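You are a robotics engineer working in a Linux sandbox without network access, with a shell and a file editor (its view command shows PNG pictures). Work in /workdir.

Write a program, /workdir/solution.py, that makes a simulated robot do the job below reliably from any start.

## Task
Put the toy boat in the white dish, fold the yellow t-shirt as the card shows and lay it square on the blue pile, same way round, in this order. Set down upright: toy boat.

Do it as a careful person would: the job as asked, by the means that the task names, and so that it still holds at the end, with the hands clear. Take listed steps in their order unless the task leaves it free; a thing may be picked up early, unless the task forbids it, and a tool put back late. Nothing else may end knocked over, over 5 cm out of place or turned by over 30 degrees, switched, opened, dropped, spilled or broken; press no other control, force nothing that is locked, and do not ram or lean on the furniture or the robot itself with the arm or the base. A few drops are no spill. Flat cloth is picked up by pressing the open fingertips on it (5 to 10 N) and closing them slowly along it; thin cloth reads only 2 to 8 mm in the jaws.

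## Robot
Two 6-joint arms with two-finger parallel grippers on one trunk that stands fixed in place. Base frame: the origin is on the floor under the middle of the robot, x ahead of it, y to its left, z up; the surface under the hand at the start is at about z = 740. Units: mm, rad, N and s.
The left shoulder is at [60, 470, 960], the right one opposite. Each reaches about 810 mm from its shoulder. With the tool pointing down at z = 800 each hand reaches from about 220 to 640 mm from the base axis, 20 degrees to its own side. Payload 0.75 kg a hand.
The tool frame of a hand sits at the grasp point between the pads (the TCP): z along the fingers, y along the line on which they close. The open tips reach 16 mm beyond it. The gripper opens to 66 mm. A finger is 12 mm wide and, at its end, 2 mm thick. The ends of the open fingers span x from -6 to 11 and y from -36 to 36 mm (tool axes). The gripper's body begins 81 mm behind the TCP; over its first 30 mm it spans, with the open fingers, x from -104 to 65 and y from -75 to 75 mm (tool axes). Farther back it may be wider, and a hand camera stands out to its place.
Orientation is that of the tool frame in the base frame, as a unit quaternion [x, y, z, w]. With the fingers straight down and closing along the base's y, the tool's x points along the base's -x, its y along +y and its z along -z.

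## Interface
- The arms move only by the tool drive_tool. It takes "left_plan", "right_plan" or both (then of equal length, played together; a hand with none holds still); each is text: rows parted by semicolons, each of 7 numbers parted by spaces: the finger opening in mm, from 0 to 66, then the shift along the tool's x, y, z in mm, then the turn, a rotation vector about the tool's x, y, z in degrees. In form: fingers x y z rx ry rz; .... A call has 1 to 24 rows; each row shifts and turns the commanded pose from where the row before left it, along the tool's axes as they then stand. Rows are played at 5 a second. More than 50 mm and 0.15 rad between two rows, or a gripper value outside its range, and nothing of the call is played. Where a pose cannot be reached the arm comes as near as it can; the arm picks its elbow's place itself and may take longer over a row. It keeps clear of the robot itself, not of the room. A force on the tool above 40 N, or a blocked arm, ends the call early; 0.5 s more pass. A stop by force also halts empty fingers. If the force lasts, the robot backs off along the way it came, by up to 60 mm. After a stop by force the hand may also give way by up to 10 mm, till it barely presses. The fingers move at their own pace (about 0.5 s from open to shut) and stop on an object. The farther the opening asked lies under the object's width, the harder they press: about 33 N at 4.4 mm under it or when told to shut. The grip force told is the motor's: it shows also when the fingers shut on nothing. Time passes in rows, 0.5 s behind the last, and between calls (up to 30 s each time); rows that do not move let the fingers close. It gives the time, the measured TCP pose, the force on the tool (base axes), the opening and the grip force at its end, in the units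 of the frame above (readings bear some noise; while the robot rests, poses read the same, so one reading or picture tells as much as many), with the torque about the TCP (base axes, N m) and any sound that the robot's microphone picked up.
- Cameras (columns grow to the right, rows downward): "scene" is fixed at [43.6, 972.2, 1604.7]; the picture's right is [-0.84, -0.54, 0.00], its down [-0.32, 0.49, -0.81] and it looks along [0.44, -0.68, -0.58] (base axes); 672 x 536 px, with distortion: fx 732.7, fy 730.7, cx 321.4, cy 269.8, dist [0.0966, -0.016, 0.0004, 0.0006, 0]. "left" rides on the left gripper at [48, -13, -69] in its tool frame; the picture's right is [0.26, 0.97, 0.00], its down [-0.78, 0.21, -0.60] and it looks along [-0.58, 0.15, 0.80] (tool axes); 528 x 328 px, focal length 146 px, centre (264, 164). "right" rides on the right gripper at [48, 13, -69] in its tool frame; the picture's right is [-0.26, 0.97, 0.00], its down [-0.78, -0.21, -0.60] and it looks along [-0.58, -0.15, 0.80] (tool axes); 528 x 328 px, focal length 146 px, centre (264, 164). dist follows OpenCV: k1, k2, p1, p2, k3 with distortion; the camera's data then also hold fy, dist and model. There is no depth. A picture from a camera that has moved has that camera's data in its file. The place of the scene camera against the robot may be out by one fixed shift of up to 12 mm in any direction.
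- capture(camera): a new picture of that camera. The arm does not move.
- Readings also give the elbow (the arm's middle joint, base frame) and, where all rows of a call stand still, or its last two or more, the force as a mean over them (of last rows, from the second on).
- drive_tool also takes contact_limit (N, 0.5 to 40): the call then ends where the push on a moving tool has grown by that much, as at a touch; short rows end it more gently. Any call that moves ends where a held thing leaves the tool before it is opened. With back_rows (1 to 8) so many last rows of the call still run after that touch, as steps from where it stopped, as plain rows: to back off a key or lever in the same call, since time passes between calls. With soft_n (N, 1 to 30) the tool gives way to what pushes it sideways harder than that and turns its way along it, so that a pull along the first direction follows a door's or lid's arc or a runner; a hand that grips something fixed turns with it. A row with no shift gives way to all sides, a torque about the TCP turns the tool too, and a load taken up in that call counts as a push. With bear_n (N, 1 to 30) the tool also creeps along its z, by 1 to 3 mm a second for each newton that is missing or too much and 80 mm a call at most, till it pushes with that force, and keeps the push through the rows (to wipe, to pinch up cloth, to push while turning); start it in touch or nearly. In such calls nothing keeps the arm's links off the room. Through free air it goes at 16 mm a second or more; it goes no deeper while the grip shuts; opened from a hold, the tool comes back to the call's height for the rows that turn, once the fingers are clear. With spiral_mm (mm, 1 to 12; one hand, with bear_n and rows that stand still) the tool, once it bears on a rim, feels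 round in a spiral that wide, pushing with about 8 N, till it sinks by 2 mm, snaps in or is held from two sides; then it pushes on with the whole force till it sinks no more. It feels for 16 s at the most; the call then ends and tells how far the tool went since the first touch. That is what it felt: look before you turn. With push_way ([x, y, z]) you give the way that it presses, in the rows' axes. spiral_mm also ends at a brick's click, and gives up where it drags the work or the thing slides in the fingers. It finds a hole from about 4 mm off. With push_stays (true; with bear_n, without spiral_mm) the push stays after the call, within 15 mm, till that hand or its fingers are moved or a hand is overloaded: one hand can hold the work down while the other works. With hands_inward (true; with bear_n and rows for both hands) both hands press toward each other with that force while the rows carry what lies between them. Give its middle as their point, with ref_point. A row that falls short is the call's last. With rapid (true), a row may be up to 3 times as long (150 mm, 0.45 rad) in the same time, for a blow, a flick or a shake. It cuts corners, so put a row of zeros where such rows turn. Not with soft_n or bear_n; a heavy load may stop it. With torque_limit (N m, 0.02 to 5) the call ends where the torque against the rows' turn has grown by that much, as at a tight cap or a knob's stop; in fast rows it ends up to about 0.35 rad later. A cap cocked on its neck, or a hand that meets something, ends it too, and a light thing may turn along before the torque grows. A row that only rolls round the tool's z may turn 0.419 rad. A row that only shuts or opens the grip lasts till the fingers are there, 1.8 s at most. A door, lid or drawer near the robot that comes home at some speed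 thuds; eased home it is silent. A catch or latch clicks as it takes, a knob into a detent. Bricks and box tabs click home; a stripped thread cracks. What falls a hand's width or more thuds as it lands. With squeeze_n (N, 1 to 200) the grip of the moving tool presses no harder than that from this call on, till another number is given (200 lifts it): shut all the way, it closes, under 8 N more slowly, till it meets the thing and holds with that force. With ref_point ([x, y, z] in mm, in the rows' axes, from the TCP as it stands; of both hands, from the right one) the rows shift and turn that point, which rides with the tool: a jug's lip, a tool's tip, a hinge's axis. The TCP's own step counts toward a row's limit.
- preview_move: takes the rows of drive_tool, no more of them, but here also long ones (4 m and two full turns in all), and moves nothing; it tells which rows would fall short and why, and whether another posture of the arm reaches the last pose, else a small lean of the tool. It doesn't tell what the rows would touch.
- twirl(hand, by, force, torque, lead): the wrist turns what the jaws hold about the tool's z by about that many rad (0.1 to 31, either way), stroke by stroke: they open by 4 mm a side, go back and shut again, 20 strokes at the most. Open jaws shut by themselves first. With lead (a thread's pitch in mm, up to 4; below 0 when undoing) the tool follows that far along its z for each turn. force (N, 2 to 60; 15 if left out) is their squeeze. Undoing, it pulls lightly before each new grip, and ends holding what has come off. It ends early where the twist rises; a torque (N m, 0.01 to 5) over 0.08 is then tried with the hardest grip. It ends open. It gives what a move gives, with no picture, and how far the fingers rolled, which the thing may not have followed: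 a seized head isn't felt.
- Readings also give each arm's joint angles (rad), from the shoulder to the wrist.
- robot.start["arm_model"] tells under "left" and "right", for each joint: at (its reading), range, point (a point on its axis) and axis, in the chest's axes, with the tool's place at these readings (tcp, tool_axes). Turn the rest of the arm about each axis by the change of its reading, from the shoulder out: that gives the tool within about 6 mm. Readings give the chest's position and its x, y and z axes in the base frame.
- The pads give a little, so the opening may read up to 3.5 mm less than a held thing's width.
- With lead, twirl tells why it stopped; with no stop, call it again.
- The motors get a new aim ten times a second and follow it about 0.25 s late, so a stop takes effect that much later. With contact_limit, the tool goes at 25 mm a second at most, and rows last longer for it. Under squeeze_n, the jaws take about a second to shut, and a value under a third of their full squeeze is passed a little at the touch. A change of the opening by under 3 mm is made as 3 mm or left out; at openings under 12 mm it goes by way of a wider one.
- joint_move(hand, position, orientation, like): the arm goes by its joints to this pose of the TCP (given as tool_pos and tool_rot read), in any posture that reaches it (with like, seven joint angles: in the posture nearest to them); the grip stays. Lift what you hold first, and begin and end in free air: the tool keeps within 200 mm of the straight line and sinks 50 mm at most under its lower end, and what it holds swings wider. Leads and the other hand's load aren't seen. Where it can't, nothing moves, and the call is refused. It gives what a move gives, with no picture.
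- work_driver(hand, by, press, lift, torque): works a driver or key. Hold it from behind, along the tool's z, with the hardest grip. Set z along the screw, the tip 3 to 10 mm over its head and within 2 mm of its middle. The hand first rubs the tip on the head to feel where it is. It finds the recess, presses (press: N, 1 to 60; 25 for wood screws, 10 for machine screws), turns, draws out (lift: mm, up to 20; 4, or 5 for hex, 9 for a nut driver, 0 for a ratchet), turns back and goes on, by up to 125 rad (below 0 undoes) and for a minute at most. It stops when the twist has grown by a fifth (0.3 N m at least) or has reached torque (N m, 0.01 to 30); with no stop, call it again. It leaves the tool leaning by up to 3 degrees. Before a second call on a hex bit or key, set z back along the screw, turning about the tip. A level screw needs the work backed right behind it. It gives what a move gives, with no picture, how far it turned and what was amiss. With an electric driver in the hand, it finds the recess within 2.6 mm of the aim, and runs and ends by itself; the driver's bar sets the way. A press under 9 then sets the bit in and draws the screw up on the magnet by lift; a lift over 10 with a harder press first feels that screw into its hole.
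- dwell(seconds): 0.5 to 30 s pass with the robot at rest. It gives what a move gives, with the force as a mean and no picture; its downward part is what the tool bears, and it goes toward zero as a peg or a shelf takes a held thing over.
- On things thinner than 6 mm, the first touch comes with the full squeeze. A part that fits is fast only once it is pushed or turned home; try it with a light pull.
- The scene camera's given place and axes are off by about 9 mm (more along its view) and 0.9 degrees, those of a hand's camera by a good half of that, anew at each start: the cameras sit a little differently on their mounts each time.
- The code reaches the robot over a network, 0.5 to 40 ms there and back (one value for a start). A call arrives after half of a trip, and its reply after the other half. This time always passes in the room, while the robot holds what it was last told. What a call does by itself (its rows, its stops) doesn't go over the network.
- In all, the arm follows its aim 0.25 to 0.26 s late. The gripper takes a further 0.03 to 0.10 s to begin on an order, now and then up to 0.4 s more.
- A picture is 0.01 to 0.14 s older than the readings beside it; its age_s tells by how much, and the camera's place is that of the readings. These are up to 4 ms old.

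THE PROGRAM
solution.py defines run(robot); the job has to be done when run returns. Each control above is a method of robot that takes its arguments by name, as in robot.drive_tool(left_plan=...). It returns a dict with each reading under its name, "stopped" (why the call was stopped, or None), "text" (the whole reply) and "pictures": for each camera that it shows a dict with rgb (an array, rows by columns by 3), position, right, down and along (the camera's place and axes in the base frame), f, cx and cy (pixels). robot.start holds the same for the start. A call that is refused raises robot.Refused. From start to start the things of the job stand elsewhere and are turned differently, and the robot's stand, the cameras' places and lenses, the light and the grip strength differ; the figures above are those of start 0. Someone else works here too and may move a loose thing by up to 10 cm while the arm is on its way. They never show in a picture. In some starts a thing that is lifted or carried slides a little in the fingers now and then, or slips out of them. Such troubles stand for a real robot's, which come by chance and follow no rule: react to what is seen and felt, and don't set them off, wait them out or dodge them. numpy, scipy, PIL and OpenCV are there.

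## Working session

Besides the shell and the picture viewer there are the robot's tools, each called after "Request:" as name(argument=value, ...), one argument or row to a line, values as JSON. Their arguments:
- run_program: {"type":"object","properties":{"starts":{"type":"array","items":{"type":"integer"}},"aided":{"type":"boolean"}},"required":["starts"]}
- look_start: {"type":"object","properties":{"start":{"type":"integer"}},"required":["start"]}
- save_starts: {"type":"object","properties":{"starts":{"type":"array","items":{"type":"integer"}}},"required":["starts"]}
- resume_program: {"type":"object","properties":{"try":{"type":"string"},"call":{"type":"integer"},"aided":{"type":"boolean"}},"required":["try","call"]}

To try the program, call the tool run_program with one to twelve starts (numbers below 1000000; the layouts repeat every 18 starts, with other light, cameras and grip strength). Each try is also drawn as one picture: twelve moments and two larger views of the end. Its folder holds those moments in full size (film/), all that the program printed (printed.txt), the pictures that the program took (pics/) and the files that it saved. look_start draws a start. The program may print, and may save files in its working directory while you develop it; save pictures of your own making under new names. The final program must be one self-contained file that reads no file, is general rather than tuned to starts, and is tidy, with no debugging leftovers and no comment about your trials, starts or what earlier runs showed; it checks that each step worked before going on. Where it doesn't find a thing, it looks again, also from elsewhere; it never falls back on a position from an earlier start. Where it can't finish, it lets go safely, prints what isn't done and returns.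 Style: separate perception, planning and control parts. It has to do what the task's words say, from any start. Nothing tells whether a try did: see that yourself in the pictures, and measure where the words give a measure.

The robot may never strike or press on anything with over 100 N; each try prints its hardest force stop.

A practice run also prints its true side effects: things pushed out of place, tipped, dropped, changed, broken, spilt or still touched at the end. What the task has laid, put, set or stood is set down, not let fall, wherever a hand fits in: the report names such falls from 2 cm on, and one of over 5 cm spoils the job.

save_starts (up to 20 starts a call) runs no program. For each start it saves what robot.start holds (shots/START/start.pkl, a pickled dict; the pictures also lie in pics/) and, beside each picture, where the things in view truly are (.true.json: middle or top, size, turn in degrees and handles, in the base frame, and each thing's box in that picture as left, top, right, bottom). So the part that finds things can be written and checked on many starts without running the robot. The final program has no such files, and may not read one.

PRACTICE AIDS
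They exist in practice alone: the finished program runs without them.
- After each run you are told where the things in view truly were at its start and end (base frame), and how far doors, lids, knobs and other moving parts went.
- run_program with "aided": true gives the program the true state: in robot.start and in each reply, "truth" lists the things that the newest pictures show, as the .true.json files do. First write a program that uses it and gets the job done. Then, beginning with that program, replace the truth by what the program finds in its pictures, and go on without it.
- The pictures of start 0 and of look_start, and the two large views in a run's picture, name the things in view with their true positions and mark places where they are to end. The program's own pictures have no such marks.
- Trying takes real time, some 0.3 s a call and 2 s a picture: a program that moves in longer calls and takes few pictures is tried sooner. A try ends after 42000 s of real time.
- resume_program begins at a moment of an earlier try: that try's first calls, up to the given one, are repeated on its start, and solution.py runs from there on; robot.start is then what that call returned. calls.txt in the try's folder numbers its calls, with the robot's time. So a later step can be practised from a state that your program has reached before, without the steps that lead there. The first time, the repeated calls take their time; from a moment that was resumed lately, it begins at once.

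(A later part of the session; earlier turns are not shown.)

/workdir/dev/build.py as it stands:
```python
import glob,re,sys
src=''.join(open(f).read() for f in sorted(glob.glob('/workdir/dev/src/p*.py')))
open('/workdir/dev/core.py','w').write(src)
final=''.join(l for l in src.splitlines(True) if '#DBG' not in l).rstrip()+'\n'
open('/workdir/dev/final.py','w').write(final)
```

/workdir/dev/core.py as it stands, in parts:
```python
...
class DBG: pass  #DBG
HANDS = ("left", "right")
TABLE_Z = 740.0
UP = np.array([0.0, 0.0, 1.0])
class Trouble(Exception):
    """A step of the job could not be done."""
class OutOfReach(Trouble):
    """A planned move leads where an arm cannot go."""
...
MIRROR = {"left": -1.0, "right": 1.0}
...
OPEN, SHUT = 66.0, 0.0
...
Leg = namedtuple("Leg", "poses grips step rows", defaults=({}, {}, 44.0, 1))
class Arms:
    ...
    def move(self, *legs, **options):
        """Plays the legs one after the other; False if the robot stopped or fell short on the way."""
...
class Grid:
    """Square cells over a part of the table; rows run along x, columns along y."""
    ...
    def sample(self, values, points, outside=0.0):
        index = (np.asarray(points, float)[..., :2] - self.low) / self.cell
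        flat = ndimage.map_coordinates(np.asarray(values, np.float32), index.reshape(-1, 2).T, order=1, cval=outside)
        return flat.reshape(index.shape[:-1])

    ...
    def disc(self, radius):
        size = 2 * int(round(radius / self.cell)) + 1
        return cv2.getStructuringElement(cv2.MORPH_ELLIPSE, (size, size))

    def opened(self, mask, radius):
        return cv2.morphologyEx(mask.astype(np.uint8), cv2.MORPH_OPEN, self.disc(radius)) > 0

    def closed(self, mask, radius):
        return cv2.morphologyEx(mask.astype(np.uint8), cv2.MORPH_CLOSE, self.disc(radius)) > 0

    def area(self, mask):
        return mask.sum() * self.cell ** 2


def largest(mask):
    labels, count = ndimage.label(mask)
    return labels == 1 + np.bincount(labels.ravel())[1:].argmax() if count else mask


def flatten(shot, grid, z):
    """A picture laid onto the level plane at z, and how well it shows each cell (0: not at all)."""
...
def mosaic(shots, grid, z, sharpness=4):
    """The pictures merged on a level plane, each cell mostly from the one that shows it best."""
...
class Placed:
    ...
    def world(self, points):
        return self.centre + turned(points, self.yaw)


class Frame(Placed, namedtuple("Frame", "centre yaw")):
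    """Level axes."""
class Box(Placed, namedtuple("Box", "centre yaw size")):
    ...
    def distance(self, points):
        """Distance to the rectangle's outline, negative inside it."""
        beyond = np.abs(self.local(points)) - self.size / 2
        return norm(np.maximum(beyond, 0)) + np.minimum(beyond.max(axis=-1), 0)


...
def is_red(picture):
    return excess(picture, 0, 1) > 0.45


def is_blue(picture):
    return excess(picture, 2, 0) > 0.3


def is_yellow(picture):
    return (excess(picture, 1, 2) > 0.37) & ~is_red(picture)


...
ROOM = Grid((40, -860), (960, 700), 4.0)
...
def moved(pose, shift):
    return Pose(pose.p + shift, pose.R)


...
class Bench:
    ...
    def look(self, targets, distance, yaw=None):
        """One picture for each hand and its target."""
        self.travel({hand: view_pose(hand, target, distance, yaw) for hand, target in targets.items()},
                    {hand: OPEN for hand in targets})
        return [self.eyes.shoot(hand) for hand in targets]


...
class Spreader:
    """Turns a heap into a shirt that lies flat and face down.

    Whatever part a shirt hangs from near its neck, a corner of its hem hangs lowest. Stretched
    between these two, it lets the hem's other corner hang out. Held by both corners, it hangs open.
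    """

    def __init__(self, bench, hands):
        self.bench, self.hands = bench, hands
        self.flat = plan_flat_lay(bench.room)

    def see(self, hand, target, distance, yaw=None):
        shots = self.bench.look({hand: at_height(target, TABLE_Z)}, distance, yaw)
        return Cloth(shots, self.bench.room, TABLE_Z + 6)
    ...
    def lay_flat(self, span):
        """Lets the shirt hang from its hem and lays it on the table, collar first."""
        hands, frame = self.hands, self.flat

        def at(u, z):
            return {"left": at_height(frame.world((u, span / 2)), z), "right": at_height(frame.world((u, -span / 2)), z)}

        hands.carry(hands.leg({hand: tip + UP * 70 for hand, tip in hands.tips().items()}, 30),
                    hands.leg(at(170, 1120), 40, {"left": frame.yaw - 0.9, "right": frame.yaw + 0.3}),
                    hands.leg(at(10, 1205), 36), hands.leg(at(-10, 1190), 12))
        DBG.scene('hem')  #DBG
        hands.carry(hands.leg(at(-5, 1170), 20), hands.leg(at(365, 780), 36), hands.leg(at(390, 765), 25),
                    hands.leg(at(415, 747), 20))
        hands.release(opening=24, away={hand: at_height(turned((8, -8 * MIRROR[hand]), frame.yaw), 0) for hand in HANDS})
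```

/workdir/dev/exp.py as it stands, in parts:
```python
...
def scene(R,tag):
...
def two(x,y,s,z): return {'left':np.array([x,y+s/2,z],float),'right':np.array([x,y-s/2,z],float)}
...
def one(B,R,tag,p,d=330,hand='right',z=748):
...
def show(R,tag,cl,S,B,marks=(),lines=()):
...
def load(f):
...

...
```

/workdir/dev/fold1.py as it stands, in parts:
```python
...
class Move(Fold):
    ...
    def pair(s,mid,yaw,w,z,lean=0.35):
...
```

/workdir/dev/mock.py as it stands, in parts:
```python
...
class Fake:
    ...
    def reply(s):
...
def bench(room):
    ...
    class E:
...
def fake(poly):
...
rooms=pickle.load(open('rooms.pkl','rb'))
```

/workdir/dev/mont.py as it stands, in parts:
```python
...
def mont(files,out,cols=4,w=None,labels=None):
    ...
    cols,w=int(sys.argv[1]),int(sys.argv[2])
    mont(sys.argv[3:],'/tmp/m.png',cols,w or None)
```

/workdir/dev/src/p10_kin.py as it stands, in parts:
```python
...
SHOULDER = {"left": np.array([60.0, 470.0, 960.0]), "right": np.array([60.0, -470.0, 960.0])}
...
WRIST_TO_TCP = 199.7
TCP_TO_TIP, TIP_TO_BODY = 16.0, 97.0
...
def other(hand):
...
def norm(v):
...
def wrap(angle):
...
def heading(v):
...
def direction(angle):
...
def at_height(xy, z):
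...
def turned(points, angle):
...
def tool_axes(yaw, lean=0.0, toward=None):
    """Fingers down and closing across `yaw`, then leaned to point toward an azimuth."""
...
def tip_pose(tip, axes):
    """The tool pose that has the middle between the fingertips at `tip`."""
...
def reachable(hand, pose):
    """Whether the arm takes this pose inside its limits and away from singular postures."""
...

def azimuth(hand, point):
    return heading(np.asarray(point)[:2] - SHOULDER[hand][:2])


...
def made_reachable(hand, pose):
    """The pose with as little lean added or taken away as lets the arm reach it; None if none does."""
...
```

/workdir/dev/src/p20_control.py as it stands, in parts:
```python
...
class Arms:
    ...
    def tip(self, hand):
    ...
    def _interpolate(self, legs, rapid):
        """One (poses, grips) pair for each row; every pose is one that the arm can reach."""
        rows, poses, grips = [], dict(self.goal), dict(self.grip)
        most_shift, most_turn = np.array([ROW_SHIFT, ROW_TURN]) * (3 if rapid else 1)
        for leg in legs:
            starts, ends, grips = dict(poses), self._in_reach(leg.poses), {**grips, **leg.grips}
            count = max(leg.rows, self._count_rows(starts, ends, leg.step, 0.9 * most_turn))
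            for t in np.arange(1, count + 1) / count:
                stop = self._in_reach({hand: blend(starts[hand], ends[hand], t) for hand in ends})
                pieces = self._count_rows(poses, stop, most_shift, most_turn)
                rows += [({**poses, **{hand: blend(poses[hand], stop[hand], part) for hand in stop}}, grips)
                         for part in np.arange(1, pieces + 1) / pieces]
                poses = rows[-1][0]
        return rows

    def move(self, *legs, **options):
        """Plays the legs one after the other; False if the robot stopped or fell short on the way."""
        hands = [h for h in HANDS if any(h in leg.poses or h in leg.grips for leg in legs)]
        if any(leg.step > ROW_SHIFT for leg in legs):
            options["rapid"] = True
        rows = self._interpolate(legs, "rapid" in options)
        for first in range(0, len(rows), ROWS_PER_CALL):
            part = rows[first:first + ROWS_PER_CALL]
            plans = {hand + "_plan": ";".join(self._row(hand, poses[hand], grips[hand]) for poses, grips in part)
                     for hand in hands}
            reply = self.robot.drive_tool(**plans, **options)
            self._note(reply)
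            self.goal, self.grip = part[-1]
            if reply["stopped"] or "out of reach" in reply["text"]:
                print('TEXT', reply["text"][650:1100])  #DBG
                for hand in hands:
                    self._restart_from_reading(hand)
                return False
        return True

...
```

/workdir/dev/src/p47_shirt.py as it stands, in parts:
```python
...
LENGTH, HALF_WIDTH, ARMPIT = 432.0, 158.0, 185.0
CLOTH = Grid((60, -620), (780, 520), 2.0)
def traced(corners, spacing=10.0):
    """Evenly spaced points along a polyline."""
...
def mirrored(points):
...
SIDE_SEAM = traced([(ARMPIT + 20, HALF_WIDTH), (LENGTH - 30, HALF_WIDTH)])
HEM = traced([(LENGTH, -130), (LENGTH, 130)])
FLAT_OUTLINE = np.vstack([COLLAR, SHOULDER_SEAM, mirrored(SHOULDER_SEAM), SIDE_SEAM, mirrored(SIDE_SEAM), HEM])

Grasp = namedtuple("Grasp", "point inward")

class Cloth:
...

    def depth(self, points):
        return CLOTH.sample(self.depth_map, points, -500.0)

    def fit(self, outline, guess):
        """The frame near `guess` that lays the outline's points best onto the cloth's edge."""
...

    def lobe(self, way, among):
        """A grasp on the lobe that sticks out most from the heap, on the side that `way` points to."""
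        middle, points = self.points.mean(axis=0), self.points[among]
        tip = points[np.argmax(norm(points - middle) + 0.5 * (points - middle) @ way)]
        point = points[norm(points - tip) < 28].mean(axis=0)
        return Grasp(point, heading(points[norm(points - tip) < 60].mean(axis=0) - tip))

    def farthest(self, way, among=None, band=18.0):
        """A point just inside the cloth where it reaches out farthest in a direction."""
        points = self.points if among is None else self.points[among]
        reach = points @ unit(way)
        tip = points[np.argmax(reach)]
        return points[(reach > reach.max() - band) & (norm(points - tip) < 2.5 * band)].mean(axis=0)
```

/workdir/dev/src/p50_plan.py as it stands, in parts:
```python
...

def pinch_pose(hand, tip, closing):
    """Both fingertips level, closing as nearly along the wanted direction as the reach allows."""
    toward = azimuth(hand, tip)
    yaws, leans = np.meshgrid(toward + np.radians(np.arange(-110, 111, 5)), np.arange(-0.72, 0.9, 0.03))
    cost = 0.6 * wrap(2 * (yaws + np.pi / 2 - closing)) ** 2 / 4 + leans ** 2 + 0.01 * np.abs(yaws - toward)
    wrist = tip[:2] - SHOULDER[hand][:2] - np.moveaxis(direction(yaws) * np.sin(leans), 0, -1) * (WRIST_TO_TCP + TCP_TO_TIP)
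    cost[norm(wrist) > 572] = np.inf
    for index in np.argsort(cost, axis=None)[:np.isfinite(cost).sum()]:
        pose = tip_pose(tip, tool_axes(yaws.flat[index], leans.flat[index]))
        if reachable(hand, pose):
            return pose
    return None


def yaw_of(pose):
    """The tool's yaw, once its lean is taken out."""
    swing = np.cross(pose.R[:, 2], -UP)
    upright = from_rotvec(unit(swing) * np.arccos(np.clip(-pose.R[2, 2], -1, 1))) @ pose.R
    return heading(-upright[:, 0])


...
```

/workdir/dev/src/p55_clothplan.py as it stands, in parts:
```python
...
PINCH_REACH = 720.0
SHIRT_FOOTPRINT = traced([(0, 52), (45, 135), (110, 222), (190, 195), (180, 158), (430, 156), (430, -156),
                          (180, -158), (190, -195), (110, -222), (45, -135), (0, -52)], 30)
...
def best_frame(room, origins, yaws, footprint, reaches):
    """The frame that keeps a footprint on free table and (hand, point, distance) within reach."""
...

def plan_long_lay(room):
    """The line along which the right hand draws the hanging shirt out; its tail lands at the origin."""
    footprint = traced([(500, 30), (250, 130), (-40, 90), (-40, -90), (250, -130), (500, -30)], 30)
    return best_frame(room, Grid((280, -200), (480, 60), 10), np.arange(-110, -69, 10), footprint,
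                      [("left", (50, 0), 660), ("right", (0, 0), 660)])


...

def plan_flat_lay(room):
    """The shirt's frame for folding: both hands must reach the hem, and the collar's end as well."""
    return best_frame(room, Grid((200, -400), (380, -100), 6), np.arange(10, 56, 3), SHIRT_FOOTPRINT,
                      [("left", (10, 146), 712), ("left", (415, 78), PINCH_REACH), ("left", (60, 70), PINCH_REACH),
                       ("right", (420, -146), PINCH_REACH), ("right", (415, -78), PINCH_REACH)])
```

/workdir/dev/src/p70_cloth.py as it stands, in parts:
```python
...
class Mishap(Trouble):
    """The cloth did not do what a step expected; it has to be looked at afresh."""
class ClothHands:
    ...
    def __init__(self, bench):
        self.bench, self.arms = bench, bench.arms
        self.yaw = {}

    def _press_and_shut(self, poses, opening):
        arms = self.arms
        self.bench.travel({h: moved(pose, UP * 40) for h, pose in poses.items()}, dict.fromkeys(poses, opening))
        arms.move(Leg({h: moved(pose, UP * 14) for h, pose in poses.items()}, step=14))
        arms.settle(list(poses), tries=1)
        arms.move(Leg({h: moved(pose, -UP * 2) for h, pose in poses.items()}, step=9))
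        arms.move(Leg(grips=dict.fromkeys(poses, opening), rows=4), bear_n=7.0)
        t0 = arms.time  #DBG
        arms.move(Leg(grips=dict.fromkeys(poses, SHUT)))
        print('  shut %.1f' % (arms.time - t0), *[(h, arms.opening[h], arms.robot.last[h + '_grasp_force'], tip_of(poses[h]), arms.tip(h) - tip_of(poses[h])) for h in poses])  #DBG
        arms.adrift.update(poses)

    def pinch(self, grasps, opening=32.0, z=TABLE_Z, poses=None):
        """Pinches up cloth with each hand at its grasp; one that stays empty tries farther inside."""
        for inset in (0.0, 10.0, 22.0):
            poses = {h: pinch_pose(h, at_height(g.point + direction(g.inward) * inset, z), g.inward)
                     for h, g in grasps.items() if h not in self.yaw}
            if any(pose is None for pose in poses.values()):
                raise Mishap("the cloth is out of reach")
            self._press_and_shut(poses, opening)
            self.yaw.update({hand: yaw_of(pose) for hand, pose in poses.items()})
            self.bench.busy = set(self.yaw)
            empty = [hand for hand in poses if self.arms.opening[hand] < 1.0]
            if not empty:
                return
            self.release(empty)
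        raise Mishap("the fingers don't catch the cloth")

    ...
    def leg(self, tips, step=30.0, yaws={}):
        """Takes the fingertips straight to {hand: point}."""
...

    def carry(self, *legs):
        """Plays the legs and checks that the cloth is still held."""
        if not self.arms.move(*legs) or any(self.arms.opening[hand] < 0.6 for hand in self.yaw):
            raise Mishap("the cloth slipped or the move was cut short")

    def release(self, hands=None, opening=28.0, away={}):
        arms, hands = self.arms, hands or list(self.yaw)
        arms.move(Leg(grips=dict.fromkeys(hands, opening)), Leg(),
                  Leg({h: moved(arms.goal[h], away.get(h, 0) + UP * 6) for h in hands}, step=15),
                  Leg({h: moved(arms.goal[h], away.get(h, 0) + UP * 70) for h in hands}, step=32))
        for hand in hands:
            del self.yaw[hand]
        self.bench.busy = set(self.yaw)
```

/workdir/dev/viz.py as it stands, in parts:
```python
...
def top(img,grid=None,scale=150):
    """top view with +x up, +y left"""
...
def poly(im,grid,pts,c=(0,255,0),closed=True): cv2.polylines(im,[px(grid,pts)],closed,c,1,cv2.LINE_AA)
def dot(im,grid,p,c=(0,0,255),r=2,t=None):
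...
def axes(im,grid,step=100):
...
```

```bash
cd /workdir/dev; python3 - <<'E'
p='/workdir/dev/src/p10_kin.py'; s=open(p).read()
s=s.replace('''def azimuth(hand''','''# The gripper's body, its camera, its fingers and the wrist, as corners of boxes in the tool's axes.
GRIPPER_BOXES = np.array([[[-104, -75, -135], [65, 75, -81]], [[25, -40, -100], [80, 40, -45]],
                          [[-15, -50, -81], [15, 50, -20]], [[-8, -30, -20], [11, 30, 16]],
                          [[-50, -50, -250], [50, 50, -135]]], float)
GRIPPER_POINTS = np.array([point for box in GRIPPER_BOXES for point in itertools.product(*np.linspace(*box, 4).T)])


def hand_gap(a, b):
    """About how much room is left between two grippers at these poses."""
    def gap(one, two):
        points = (one.p + GRIPPER_POINTS @ one.R.T - two.p) @ two.R
        beyond = np.maximum(GRIPPER_BOXES[:, 0] - points[:, None], points[:, None] - GRIPPER_BOXES[:, 1])
        return norm(np.maximum(beyond, 0)).min()

    return 200.0 if norm(a.p - b.p) > 520 else min(gap(a, b), gap(b, a))


def azimuth(hand''')
open(p,'w').write(s)

p='/workdir/dev/src/p20_control.py'; s=open(p).read()
s=s.replace('''                poses = rows[-1][0]
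        return rows
''','''                poses = rows[-1][0]
        least_gap = min(hand_gap(*self.goal.values()), 8.0)
        if any(hand_gap(*poses.values()) < least_gap for poses, _ in rows):
            print('HANDS MEET', [round(hand_gap(*poses.values())) for poses, _ in rows])  #DBG
            raise OutOfReach("a move would make the hands meet")
        return rows
''')
s=s.replace('''print('TEXT', reply["text"][650:1100])''','''print('TEXT', reply["text"][reply["text"].find('chest axes') + 60:][:400].replace('\\n', ' / '))''')
open(p,'w').write(s)

p='/workdir/dev/src/p50_plan.py'; s=open(p).read()
a=s.index('def pinch_pose'); b=s.index('def yaw_of')
s=s[:a]+'''def pinch_choices(hand, tip, closing):
    """(cost, pose) with both fingertips level; cheap ones are upright and close along the wanted direction."""
    toward = azimuth(hand, tip)
    yaws, leans = np.meshgrid(toward + np.radians(np.arange(-110, 111, 10)), np.arange(-0.72, 0.95, 0.06))
    cost = 0.6 * wrap(2 * (yaws + np.pi / 2 - closing)) ** 2 / 4 + leans ** 2 + 0.01 * np.abs(yaws - toward)
    setback = np.moveaxis(direction(yaws) * np.sin(leans), 0, -1) * (WRIST_TO_TCP + TCP_TO_TIP)
    cost[norm(tip[:2] - SHOULDER[hand][:2] - setback) > 572] = np.inf
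    poses = ((cost.flat[k], tip_pose(tip, tool_axes(yaws.flat[k], leans.flat[k])))
             for k in np.argsort(cost, axis=None)[:np.isfinite(cost).sum()])
    return list(itertools.islice((choice for choice in poses if reachable(hand, choice[1])), 120))


def pinch_poses(tips, closings, holding={}):
    """Poses for one or two hands that pinch, clear of each other and of a hand that is holding; or None."""
    choices = {hand: pinch_choices(hand, tips[hand], closings[hand]) for hand in tips}
    choices.update({hand: [(0.0, pose)] for hand, pose in holding.items()})
    for choice in sorted(itertools.product(*choices.values()), key=lambda pair: sum(c[0] for c in pair))[:3000]:
        poses = [pose for _, pose in choice]
        if len(poses) == 1 or hand_gap(*poses) > 28:
            return dict(zip(tips, poses))
    return None


'''+s[b:]
open(p,'w').write(s)

p='/workdir/dev/src/p47_shirt.py'; s=open(p).read()
a=s.index('Grasp = named'); b=s.index('    def depth(')
s=s[:a]+'''HEM_END = np.vstack([HEM, SIDE_SEAM[-12:], mirrored(SIDE_SEAM[-12:])])
HEM_PANEL = Grid((LENGTH - 150, -140), (LENGTH - 20, 140), 20.0).xy.reshape(-1, 2)

Grasp = namedtuple("Grasp", "point inward")


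class Cloth:
    """The yellow shirt as seen from above. Its outline is what the pictures agree on at height z."""

    def __init__(self, shots, room, z):
        self.shots, self.z = shots, z  #DBG
        own = (room.card.distance(CLOTH.xy) > 0) & (room.dish.distance(CLOTH.xy) > -5)
        off_pile = room.pile.distance(CLOTH.xy) > 12
        votes, prints, weights = np.zeros((3,) + CLOTH.shape)
        for shot in shots:
            picture, quality = flatten(shot, CLOTH, z)
            yellow = CLOTH.opened(is_yellow(picture) & own & (quality > 0), 2)
            coloured = is_red(picture) & own | is_blue(picture) & off_pile
            printed = coloured & (CLOTH.depth(yellow) > -30) & (room.dish.distance(CLOTH.xy) > 0)
            votes += quality * ndimage.binary_fill_holes(CLOTH.closed(yellow | printed, 4))
            prints += quality * printed
            weights += quality
        self.mask = ndimage.binary_fill_holes(largest(CLOTH.opened(votes > 0.72 * weights, 4)))
        self.printed = CLOTH.area(self.mask & (prints > 0.4 * weights))
        self.depth_map = CLOTH.depth(self.mask)
        self.points = CLOTH.xy[self.mask]

'''+s[b:]
a=s.index('    def lobe('); b=s.index('    def farthest')
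s=s[:a]+'''    def agreement(self, outline, frame, within=9.0):
        """The share of an outline that lies on the cloth's edge."""
        return np.mean(np.abs(self.depth(frame.world(outline))) < within)

    def tips(self):
        """The corners and lobes that stick out, as (tip, inward direction, sharpness)."""
        cover = cv2.filter2D(self.mask.astype(np.float32), -1, CLOTH.disc(44) / CLOTH.disc(44).sum())
        rim = CLOTH.xy[self.mask & (self.depth_map < 3)]
        sharpness = 0.5 - CLOTH.sample(cover, rim)
        found = []
        for k in np.argsort(-sharpness):
            if sharpness[k] > 0.1 and all(norm(rim[k] - tip) > 55 for tip, _, _ in found):
                near = self.points[norm(self.points - rim[k]) < 44]
                found.append((rim[k], heading(near.mean(axis=0) - rim[k]), sharpness[k]))
        return found

    def find_hem(self):
        """The shirt's frame by its hem and the side seams next to it, and how well they fit."""
        best, best_score = None, 0.0
        for (a, _, _), (b, _, _) in itertools.permutations(self.tips(), 2):
            if 1.6 * HALF_WIDTH < norm(a - b) < 2.2 * HALF_WIDTH:
                yaw = heading(a - b) - np.pi / 2
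                frame = Frame((a + b) / 2 - LENGTH * direction(yaw), yaw)
                score = np.mean(self.depth(frame.world(HEM_PANEL)) > 0) ** 2
                if score > 0.6:
                    frame = self.fit(HEM_END, frame)
                    score *= self.agreement(HEM_END, frame, 14.0)
                    if score > best_score:
                        best, best_score = frame, score
        return best, best_score

'''+s[b:]
open(p,'w').write(s)
E
python3 build.py; cat > t8.py <<'E'
from exp import *
from mont import mont
import glob
ims=[];L=[]
G=Grid((150,-520),(740,200),1.8)
for a in sys.argv[2:]:
  for f in sorted(glob.glob(f'/workdir/runs/{a}.pkl')):
    f=f[14:-4]; S,t,room=load(f); t0=time.process_time(); cl=Cloth(S,room,745); t1=time.process_time(); T=cl.tips(); F,sc=cl.find_hem(); t2=time.process_time()
    im=top(mosaic(S,G,745)[0],scale=170)
    c=cv2.findContours(cl.mask.astype(np.uint8),cv2.RETR_EXTERNAL,cv2.CHAIN_APPROX_NONE)[0][0][:,0,::-1]; poly(im,G,CLOTH.low+c*CLOTH.cell,(255,0,255))
    for p,d,s in T: dot(im,G,p,(255,0,0),3,'%.0f'%(100*s))
    if F is not None:
        for p in F.world(HEM_END): dot(im,G,p,(0,160,0),2)
    ims.append(im); L.append(f.replace('start','')[:14]+' h%.2f p%d %.1f+%.1f'%(sc,cl.printed,t1-t0,t2-t1))
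mont(ims,'/tmp/m.png',int(sys.argv[1]),1900//int(sys.argv[1]),L)
E
python3 t8.py 6 '006_start[026]/s_lay' '006_start1[26]/s_lay' '007_start6/s_lay' '020_start*/s_*flat'
```

```text
(no output)
```

View /tmp/m.png

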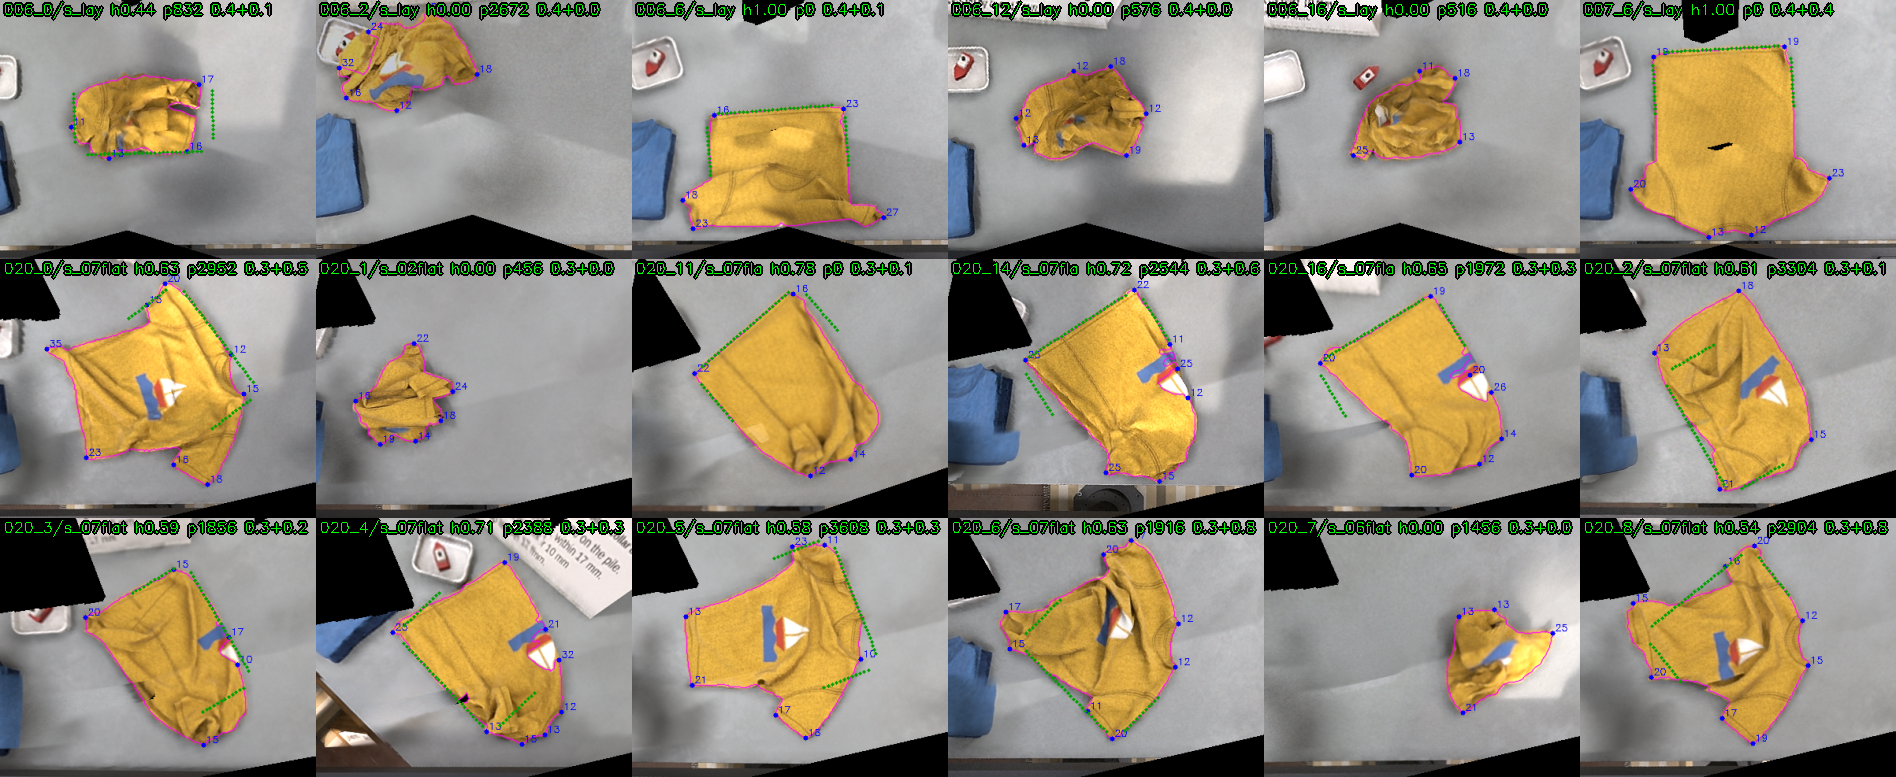

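```bash
cd /workdir/dev; python3 - <<'E'
p='/workdir/dev/src/p47_shirt.py'; s=open(p).read()
s=s.replace('''            votes += quality * ndimage.binary_fill_holes(CLOTH.closed(yellow | printed, 4))
''','''            shirt = CLOTH.closed(yellow | printed, 4)
            shirt |= (CLOTH.depth(CLOTH.depth(shirt) > -70) > 70) & (CLOTH.depth(CLOTH.opened(printed, 4)) > -80)
            votes += quality * ndimage.binary_fill_holes(shirt)
''')
open(p,'w').write(s)

p='/workdir/dev/src/p55_clothplan.py'; s=open(p).read()
a=s.index('def plan_long_lay'); b=s.index('def plan_flat_lay')
s=s[:a]+'''def plan_open_lay(room):
    """Where a shirt that hangs from two tips is laid: the hands end at the origin, the cloth runs along u."""
    footprint = traced([(-20, 170), (330, 200), (430, 0), (430, -150), (200, -280), (-20, -170), (-20, 170)], 30)
    return best_frame(room, Grid((220, -340), (320, -60), 10), np.arange(-15, 31, 5), footprint,
                      [("left", (400, 140), 750), ("right", (400, -140), 750), ("left", (0, 140), PINCH_REACH),
                       ("left", (310, 150), PINCH_REACH), ("right", (420, -110), PINCH_REACH)])


def plan_hem_swap(room):
    """Where the hem is put down so that either hand reaches either corner; u points away from the body."""
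    footprint = traced([(20, 170), (20, -170), (-250, -170), (-250, 170), (20, 170)], 30)
    return best_frame(room, Grid((340, -140), (460, 60), 10), np.arange(70, 101, 5), footprint,
                      [(hand, (0, v), PINCH_REACH) for hand in HANDS for v in (-150, 150)] + [("left", (-180, 150), 750)])


def plan_tip_grasps(cloth, rank):
    """Two tips of the cloth about a hem's width apart, one for each hand; the best pair has rank 0."""
    pairs = []
    for left, right in itertools.permutations(cloth.tips(), 2):
        grasps = {hand: Grasp(tip + direction(inward) * 16, inward) for hand, (tip, inward, _) in zip(HANDS, (left, right))}
        reach = max(norm(grasps[hand].point - SHOULDER[hand][:2]) for hand in HANDS)
        apart = left[0] - right[0]
        if apart[1] > 0 and norm(apart) > 150 and reach < PINCH_REACH:
            pairs.append((abs(norm(apart) - 2 * HALF_WIDTH) - 100 * (left[2] + right[2]), grasps))
    pairs.sort(key=lambda pair: pair[0])
    return pairs[rank % len(pairs)][1] if pairs else None


'''+s[b:]
open(p,'w').write(s)

p='/workdir/dev/src/p70_cloth.py'; s=open(p).read()
s=s.replace('''        arms.move(Leg(grips=dict.fromkeys(poses, SHUT)))
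''','''        steps = np.linspace(opening, SHUT, int(np.ceil(opening / 9)) + 1)[1:]
        arms.move(*(Leg({h: moved(pose, UP * (0.3 * k - 1.7)) for h, pose in poses.items()}, dict.fromkeys(poses, grip))
                    for k, grip in enumerate([*steps, SHUT])))
''')
a=s.index('    def pinch('); b=s.index('            self._press_and_shut')
s=s[:a]+'''    def pinch(self, grasps, opening=32.0, z=TABLE_Z):
        """Pinches up cloth with each hand at its grasp; one that stays empty tries farther inside."""
        for inset in (0.0, 10.0, 22.0):
            tips = {h: at_height(g.point + direction(g.inward) * inset, z) for h, g in grasps.items() if h not in self.yaw}
            poses = pinch_poses(tips, {h: grasps[h].inward for h in tips}, {h: self.arms.goal[h] for h in self.yaw})
            if poses is None:
                raise Mishap("the cloth is out of reach")
'''+s[b:]
s=s.replace('''    def carry(self''','''    def pair(self, frame, u, span, z, step):
        """Takes both hands to either side of a frame's axis; they turn as the line between them does."""
        tips = {hand: at_height(frame.world((u, -MIRROR[hand] * span / 2)), z) for hand in HANDS}
        turn, self.line = wrap(frame.yaw + np.pi / 2 - self.line), frame.yaw + np.pi / 2
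        natural = {hand: azimuth(hand, tips[hand]) for hand in HANDS}
        return self.leg(tips, step, {h: natural[h] + np.clip(wrap(self.yaw[h] + turn - natural[h]), -0.9, 0.9) for h in HANDS})

    def lift(self, height):
        tips = self.tips()
        if len(tips) == 2:
            self.line = heading(tips["left"] - tips["right"])
        return self.leg({hand: tip + UP * height for hand, tip in tips.items()})

    def carry(self''')
s=s.replace("        self.yaw = {}\n","        self.yaw, self.line = {}, None\n")
open(p,'w').write(s)
E
cat > src/p75_spread.py <<'E'
# ======================================================================================
# The job: spreading the shirt out
# ======================================================================================

HEM_SPAN = 2 * HALF_WIDTH - 24


class Spreader:
    """Turns a heap into a shirt that lies flat and face down.

    Stretched between two of its tips and laid down, the shirt soon shows its hem.
    Held by the hem's corners, it hangs open.
    """

    def __init__(self, bench, hands):
        self.bench, self.hands, self.arms = bench, hands, bench.arms
        self.flat = plan_flat_lay(bench.room)

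    def overview(self):
        shots = []
        for x in (270, 480):
            shots += self.bench.look({"left": (x, 40, TABLE_Z), "right": (x, -280, TABLE_Z)}, 400, 0.0)
        return Cloth(shots, self.bench.room, TABLE_Z + 5)

    def stretch(self, frame, u, z):
        """Draws the hands apart until the cloth between them holds them back; gives that distance."""
        hands, arms = self.hands, self.arms
        span = norm(np.subtract(*hands.tips().values()))
        hands.carry(hands.lift(100), hands.pair(frame, u, span, z, 44))
        slack = span - norm(arms.tip("left") - arms.tip("right"))
        while span < 560:
            span += 24
            hands.carry(hands.pair(frame, u, span, z, 24))
            apart = norm(arms.tip("left") - arms.tip("right"))
            print('   stretch %.0f %.0f lag %.0f' % (span, apart, span - apart - slack), arms.force['left'], arms.force['right'])  #DBG
            if span - apart > slack + 30:
                break
        return apart + slack

    def open_up(self, grasps):
        """Stretches the shirt between two tips and lays it down toward the robot."""
        hands, frame = self.hands, plan_open_lay(self.bench.room)
        hands.pinch(grasps)
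        span = self.stretch(frame, 250, TABLE_Z + 460)
        DBG.scene('stretch')  #DBG
        hands.carry(hands.pair(frame, 400, span, TABLE_Z + 445, 30), Leg(), hands.pair(frame, 395, span, TABLE_Z + 410, 18),
                    hands.pair(frame, 50, span, TABLE_Z + 60, 42), hands.pair(frame, 10, span, TABLE_Z + 22, 28))
        hands.release()

    def lay_flat(self, grasps):
        """Lets the shirt hang from its hem and lays it on the table, collar first."""
        hands, frame = self.hands, self.flat
        hands.pinch(grasps)
        span = max(norm(grasps["left"].point - grasps["right"].point), HEM_SPAN - 10) + 4
        hands.carry(hands.lift(70), hands.pair(frame, 170, span, TABLE_Z + 380, 40),
                    hands.pair(frame, 10, span, TABLE_Z + 465, 36), hands.pair(frame, -10, span, TABLE_Z + 450, 12))
        DBG.scene('hem')  #DBG
        hands.carry(*(hands.pair(frame, u, span, TABLE_Z + height, step)
                      for u, height, step in ((-5, 430, 20), (365, 40, 36), (390, 25, 25), (415, 7, 20))))
        hands.release(opening=24, away={hand: at_height(turned((8, -8 * MIRROR[hand]), frame.yaw), 0) for hand in HANDS})

    def swap_hem(self, grasps):
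        """Turns the hem to where each hand reaches the other's corner; gives those grasps."""
        hands, frame = self.hands, plan_hem_swap(self.bench.room)
        hands.pinch(grasps)
        hands.carry(hands.lift(70), hands.pair(frame, -180, HEM_SPAN, TABLE_Z + 220, 40),
                    hands.pair(frame, -25, HEM_SPAN, TABLE_Z + 35, 36), hands.pair(frame, 0, HEM_SPAN, TABLE_Z + 10, 20))
        hands.release(opening=24)
        return hem_grasps(self.overview(), Frame(frame.world((14 - LENGTH, 0)), frame.yaw), True)

    def run(self):
        """Gives the frame of the shirt once it lies ready for folding."""
        openings = 0
        for _ in range(DBG.rounds):
            cloth = self.overview()
            frame, fit = cloth.find_hem()
            face_up = cloth.printed > 1200
            print('hem fit', fit, frame, 'print', cloth.printed)  #DBG
            try:
                if fit > 0.8:
                    whole = cloth.fit(FLAT_OUTLINE, frame)
                    print('whole', whole, cloth.agreement(FLAT_OUTLINE, whole), self.flat)  #DBG
                    grasps = hem_grasps(cloth, frame, face_up)
                    DBG.show('hem', cloth, [g.point for g in grasps.values()], [whole.world(FLAT_OUTLINE)])  #DBG
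                    if not face_up and cloth.agreement(FLAT_OUTLINE, whole) > 0.8 and near_frame(whole, self.flat):
                        return whole
                    if not takeable(grasps):
                        grasps = self.swap_hem({other(hand): grasp for hand, grasp in grasps.items()})
                    self.lay_flat(grasps)
                else:
                    grasps = plan_tip_grasps(cloth, 0)
                    DBG.show('tips', cloth, [g.point for g in grasps.values()], [frame.world(HEM_END)] if frame else [])  #DBG
                    self.open_up(grasps)
            except (Mishap, OutOfReach) as mishap:
                print("Starting afresh:", mishap)
                self.hands.release()
        raise Trouble("the shirt would not lie flat")


def hem_grasps(cloth, frame, face_up):
    """The hem's corners, each for the hand that has to hold it if the shirt is to be laid face down."""
    grasps = {}
    for hand in HANDS:
        side = MIRROR[hand] if face_up else -MIRROR[hand]
        outward = frame.yaw + side * np.pi / 4
        near = norm(cloth.points - frame.world((LENGTH, side * HALF_WIDTH))) < 110
        if not near.any():
            raise Mishap("a corner of the hem is not where it should be")
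        grasps[hand] = Grasp(cloth.farthest(direction(outward), near, 24), outward + np.pi)
    return grasps


def takeable(grasps):
    """Whether both hands reach their grasps without crossing."""
    return (all(norm(grasp.point - SHOULDER[hand][:2]) < PINCH_REACH for hand, grasp in grasps.items())
            and grasps["left"].point[1] > grasps["right"].point[1] - 80)


def near_frame(frame, wanted):
    ends = [(0, 0), (LENGTH, 0)]
    return norm(frame.world(ends) - wanted.world(ends)).max() < 55


E
python3 - <<'E'
p='/workdir/dev/src/p70_cloth.py'; s=open(p).read()
s=s.replace('''        arms, hands = self.arms, hands or list(self.yaw)
''','''        arms, hands = self.arms, hands or list(self.yaw)
        if not hands:
            return
'''); open(p,'w').write(s)
E
python3 build.py; cat > t7.py <<'E'
from mock import *
for s,(room,heap) in rooms.items():
    R,B,C=bench(room); o=io.StringIO(); err=''; t0=time.time()
    with contextlib.redirect_stdout(o):
        S=Spreader(B,C); a=plan_open_lay(room); b=plan_hem_swap(room); m=ROOM.xy[heap].mean(0)
        ov=S.overview
        try:
            cl=fake(ROOM.xy[heap][cv2.convexHull(ROOM.xy[heap].astype(np.float32),returnPoints=False)[:,0]])
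            k=-0.75 if s==4 else 0
            g={'left':Grasp(m+turned((-80,85),k),-0.8+k),'right':Grasp(m+turned((95,-55),k),2.6+k)}
            st=S.stretch
            def stretch(f,u,z):
                C.carry(C.lift(100),C.pair(f,u,230,z,44),C.pair(f,u,290,z,24)); return 290
            S.stretch=stretch
            S.open_up(g)
            F=Frame(a.world((0,-110)),a.yaw+0.38); F=Frame(a.world((360,40))-LENGTH*direction(F.yaw),F.yaw)
            cl=fake(F.world(SHIRT_FOOTPRINT)); g=hem_grasps(cl,F,False); ok=takeable(g); S.lay_flat(g)
            cl=fake(S.flat.world(SHIRT_FOOTPRINT)); g=hem_grasps(cl,S.flat,False)
            S.overview=lambda: fake(Frame(b.world((14-LENGTH,0)),b.yaw).world(SHIRT_FOOTPRINT))
            g=S.swap_hem(g); S.lay_flat(g)
        except Exception as e: err=traceback.format_exc()[-500:]+o.getvalue()[-300:]
    print(s,[(f.centre,round(np.degrees(f.yaw))) for f in(a,b)],[round(float(l.split()[-1])) for l in o.getvalue().splitlines()[:3]],ok,'t %.0f held %.0f near %.0f'%(R.t,R.held,min(hand_gap(*p.values()) for p in R.trace)),round(time.time()-t0,1),err)
E
python3 t7.py 2>&1 | sed 's/array//g' | cut -c1-200 | head -80
```

```text
0 [(([230., -90.]), 0), (([390.,   0.]), 90)] [28, 34, 38] True t 57 held 28 near 18 1.0 ^^^^^^^^^^^^^^^^^^^^^^^^^^^^^^^^^^^^^^^^^^^^^^^^^^^^^^^^^^^^^^^^^^^^^^^^^^^^^^^^^
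  File "/workdir/dev/core.py", line 1164, in travel
    arms.move(*legs, Leg(poses, step=40), Leg())
    ~~~~~~~~~^^^^^^^^^^^^^^^^^^^^^^^^^^^^^^^^^^^
  File "/workdir/dev/core.py", line 316, in move
    rows = self._interpolate(legs, "rapid" in options)
  File "/workdir/dev/core.py", line 308, in _interpolate
    raise OutOfReach("a move would make the hands meet")
core.OutOfReach: a move would make the hands meet

best_frame Frame(centre=([390.,   0.]), yaw=np.float64(1.5707963267948966)) 37.5598611388944
  shut 1.5 ('left', 3.0, 0, ([529.6,  70.1, 740. ]), ([ 0. ,  0. , -0.5])) ('right', 3.0, 0, ([ 663. , -180.8,  740. ]), ([ 0. ,  0. , -0.5]))
HANDS MEET [0, 0, 0, 0, 0, 6, 28, 28]

1 [(([230., -90.]), 0), (([390.,   0.]), 90)] [28, 34, 38] True t 57 held 28 near 18 1.0 ^^^^^^^^^^^^^^^^^^^^^^^^^^^^^^^^^^^^^^^^^^^^^^^^^^^^^^^^^^^^^^^^^^^^^^^^^^^^^^^^^
  File "/workdir/dev/core.py", line 1164, in travel
    arms.move(*legs, Leg(poses, step=40), Leg())
    ~~~~~~~~~^^^^^^^^^^^^^^^^^^^^^^^^^^^^^^^^^^^
  File "/workdir/dev/core.py", line 316, in move
    rows = self._interpolate(legs, "rapid" in options)
  File "/workdir/dev/core.py", line 308, in _interpolate
    raise OutOfReach("a move would make the hands meet")
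core.OutOfReach: a move would make the hands meet

best_frame Frame(centre=([390.,   0.]), yaw=np.float64(1.5707963267948966)) 37.5598611388944
  shut 1.5 ('left', 3.0, 0, ([529.6,  70.1, 740. ]), ([ 0. ,  0. , -0.5])) ('right', 3.0, 0, ([ 663. , -180.8,  740. ]), ([ 0. ,  0. , -0.5]))
HANDS MEET [0, 0, 0, 0, 0, 6, 28, 28]

2 [(([ 260., -220.]), 15), (([390.,   0.]), 90)] [24, 22, 38] True t 58 held 28 near 18 1.0 ^^^^^^^^^^^^^^^^^^^^^^^^^^^^^^^^^^^^^^^^^^^^^^^^^^^^^^^^^^^^^^^^^^^^^^^^^^^^^^^^^
  File "/workdir/dev/core.py", line 1164, in travel
    arms.move(*legs, Leg(poses, step=40), Leg())
    ~~~~~~~~~^^^^^^^^^^^^^^^^^^^^^^^^^^^^^^^^^^^
  File "/workdir/dev/core.py", line 316, in move
    rows = self._interpolate(legs, "rapid" in options)
  File "/workdir/dev/core.py", line 308, in _interpolate
    raise OutOfReach("a move would make the hands meet")
core.OutOfReach: a move would make the hands meet

best_frame Frame(centre=([390.,   0.]), yaw=np.float64(1.5707963267948966)) 37.5598611388944
  shut 1.5 ('left', 3.0, 0, ([513.1,  62. , 740. ]), ([ 0. ,  0. , -0.5])) ('right', 3.0, 0, ([ 658.6, -181.6,  740. ]), ([ 0. , -0. , -0.5]))
HANDS MEET [0, 0, 0, 0, 0, 6, 28, 28]

3 [(([ 230., -240.]), 10), (([370., -30.]), 90)] [-4, 4, 25] True t 11 held 6 near 46 0.4 ~~~~~~~~~~~~^^^^^^^
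  File "/workdir/dev/core.py", line 316, in move
    rows = self._interpolate(legs, "rapid" in options)
  File "/workdir/dev/core.py", line 297, in _interpolate
    starts, ends, grips = dict(poses), self._in_reach(leg.poses), {**grips, **leg.grips}
                                       ~~~~~~~~~~~~~~^^^^^^^^^^^
  File "/workdir/dev/core.py", line 289, in _in_reach
    raise OutOfReach("a move would leave the arms' reach")
core.OutOfReach: a move would leave the arms' reach
.]), yaw=np.float64(0.17453292519943295)) 4.437913447520101
  shut 1.5 ('left', 3.0, 0, ([254.5,  46.9, 740. ]), ([-0. , -0. , -0.5])) ('right', 3.0, 0, ([429.5, -93.1, 740. ]), ([-0. ,  0. , -0.5]))
UNREACHABLE {'left': (([ 598.7,  -27.7, 1185. ]), ([ 0.,  0., -1.]))}

4 [(([ 220., -280.]), 20), (([380., -40.]), 90)] [-11, -34, 16] True t 11 held 5 near 56 0.5 ~~~~~~~~~~~~^^^^^^^
  File "/workdir/dev/core.py", line 316, in move
    rows = self._interpolate(legs, "rapid" in options)
  File "/workdir/dev/core.py", line 297, in _interpolate
    starts, ends, grips = dict(poses), self._in_reach(leg.poses), {**grips, **leg.grips}
                                       ~~~~~~~~~~~~~~^^^^^^^^^^^
  File "/workdir/dev/core.py", line 289, in _in_reach
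    raise OutOfReach("a move would leave the arms' reach")
core.OutOfReach: a move would leave the arms' reach
, yaw=np.float64(0.3490658503988659)) -34.10520411043885
  shut 1.5 ('left', 3.0, 0, ([279.6,  13.5, 740. ]), ([-0. , -0. , -0.5])) ('right', 3.0, 0, ([ 312.2, -208.2,  740. ]), ([-0. ,  0. , -0.5]))
UNREACHABLE {'left': (([ 179.8, -140.3,  762. ]), ([ 0.,  0., -1.]))}

5 [(([ 240., -120.]), 5), (([390.,   0.]), 90)] [28, 31, 38] True t 57 held 28 near 18 1.0 ^^^^^^^^^^^^^^^^^^^^^^^^^^^^^^^^^^^^^^^^^^^^^^^^^^^^^^^^^^^^^^^^^^^^^^^^^^^^^^^^^
  File "/workdir/dev/core.py", line 1164, in travel
    arms.move(*legs, Leg(poses, step=40), Leg())
    ~~~~~~~~~^^^^^^^^^^^^^^^^^^^^^^^^^^^^^^^^^^^
  File "/workdir/dev/core.py", line 316, in move
    rows = self._interpolate(legs, "rapid" in options)
  File "/workdir/dev/core.py", line 308, in _interpolate
    raise OutOfReach("a move would make the hands meet")
core.OutOfReach: a move would make the hands meet

best_frame Frame(centre=([390.,   0.]), yaw=np.float64(1.5707963267948966)) 37.5598611388944
  shut 1.5 ('left', 3.0, 0, ([529.6,  70.1, 740. ]), ([-0. ,  0. , -0.5])) ('right', 3.0, 0, ([ 663. , -180.8,  740. ]), ([-0. , -0. , -0.5]))
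```

```bash
cd /workdir/dev; python3 - <<'E'
from exp import *
for z in (745,760,790,820,860,900,1000,1100,1150,1200,1250):
    out=[]
    for dy in (0,0.9):
        r=600
        while made_reachable('right',tip_pose(at_height(SHOULDER['right'][:2]+r*direction(0.7),z),tool_axes(0.7+dy))) is not None and r<900: r+=5
        p=made_reachable('right',tip_pose(at_height(SHOULDER['right'][:2]+(r-5)*direction(0.7),z),tool_axes(0.7+dy)))
        out.append((r-5,round(np.arccos(-p.R[2,2]),2)))
    ls=[]
    for r in (650,700,730,750):
        p=made_reachable('right',tip_pose(at_height(SHOULDER['right'][:2]+r*direction(0.7),z),tool_axes(0.7))); ls.append(None if p is None else round(float(np.arccos(-p.R[2,2])),2))
    print(z,out,ls)
E
```

```text
745 [(720, np.float64(0.78)), (720, np.float64(0.78))] [0.38, 0.66, None, None]
760 [(725, np.float64(0.82)), (725, np.float64(0.82))] [0.38, 0.64, None, None]
790 [(730, np.float64(0.84)), (730, np.float64(0.84))] [0.38, 0.64, 0.84, None]
820 [(740, np.float64(0.9)), (740, np.float64(0.9))] [0.4, 0.66, 0.84, None]
860 [(745, np.float64(0.94)), (745, np.float64(0.94))] [0.42, 0.68, 0.84, None]
900 [(750, np.float64(1.0)), (750, np.float64(1.0))] [0.46, 0.7, 0.88, 1.0]
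1000 [(750, np.float64(1.12)), (750, np.float64(1.12))] [0.6, 0.84, 1.0, 1.12]
1100 [(740, np.float64(1.28)), (740, np.float64(1.28))] [0.82, 1.04, 1.22, None]
1150 [(725, np.float64(1.32)), (725, np.float64(1.32))] [0.94, 1.18, None, None]
1200 [(715, np.float64(1.42)), (715, np.float64(1.42))] [1.1, 1.34, None, None]
1250 [(695, np.float64(1.48)), (695, np.float64(1.48))] [1.26, None, None, None]
```

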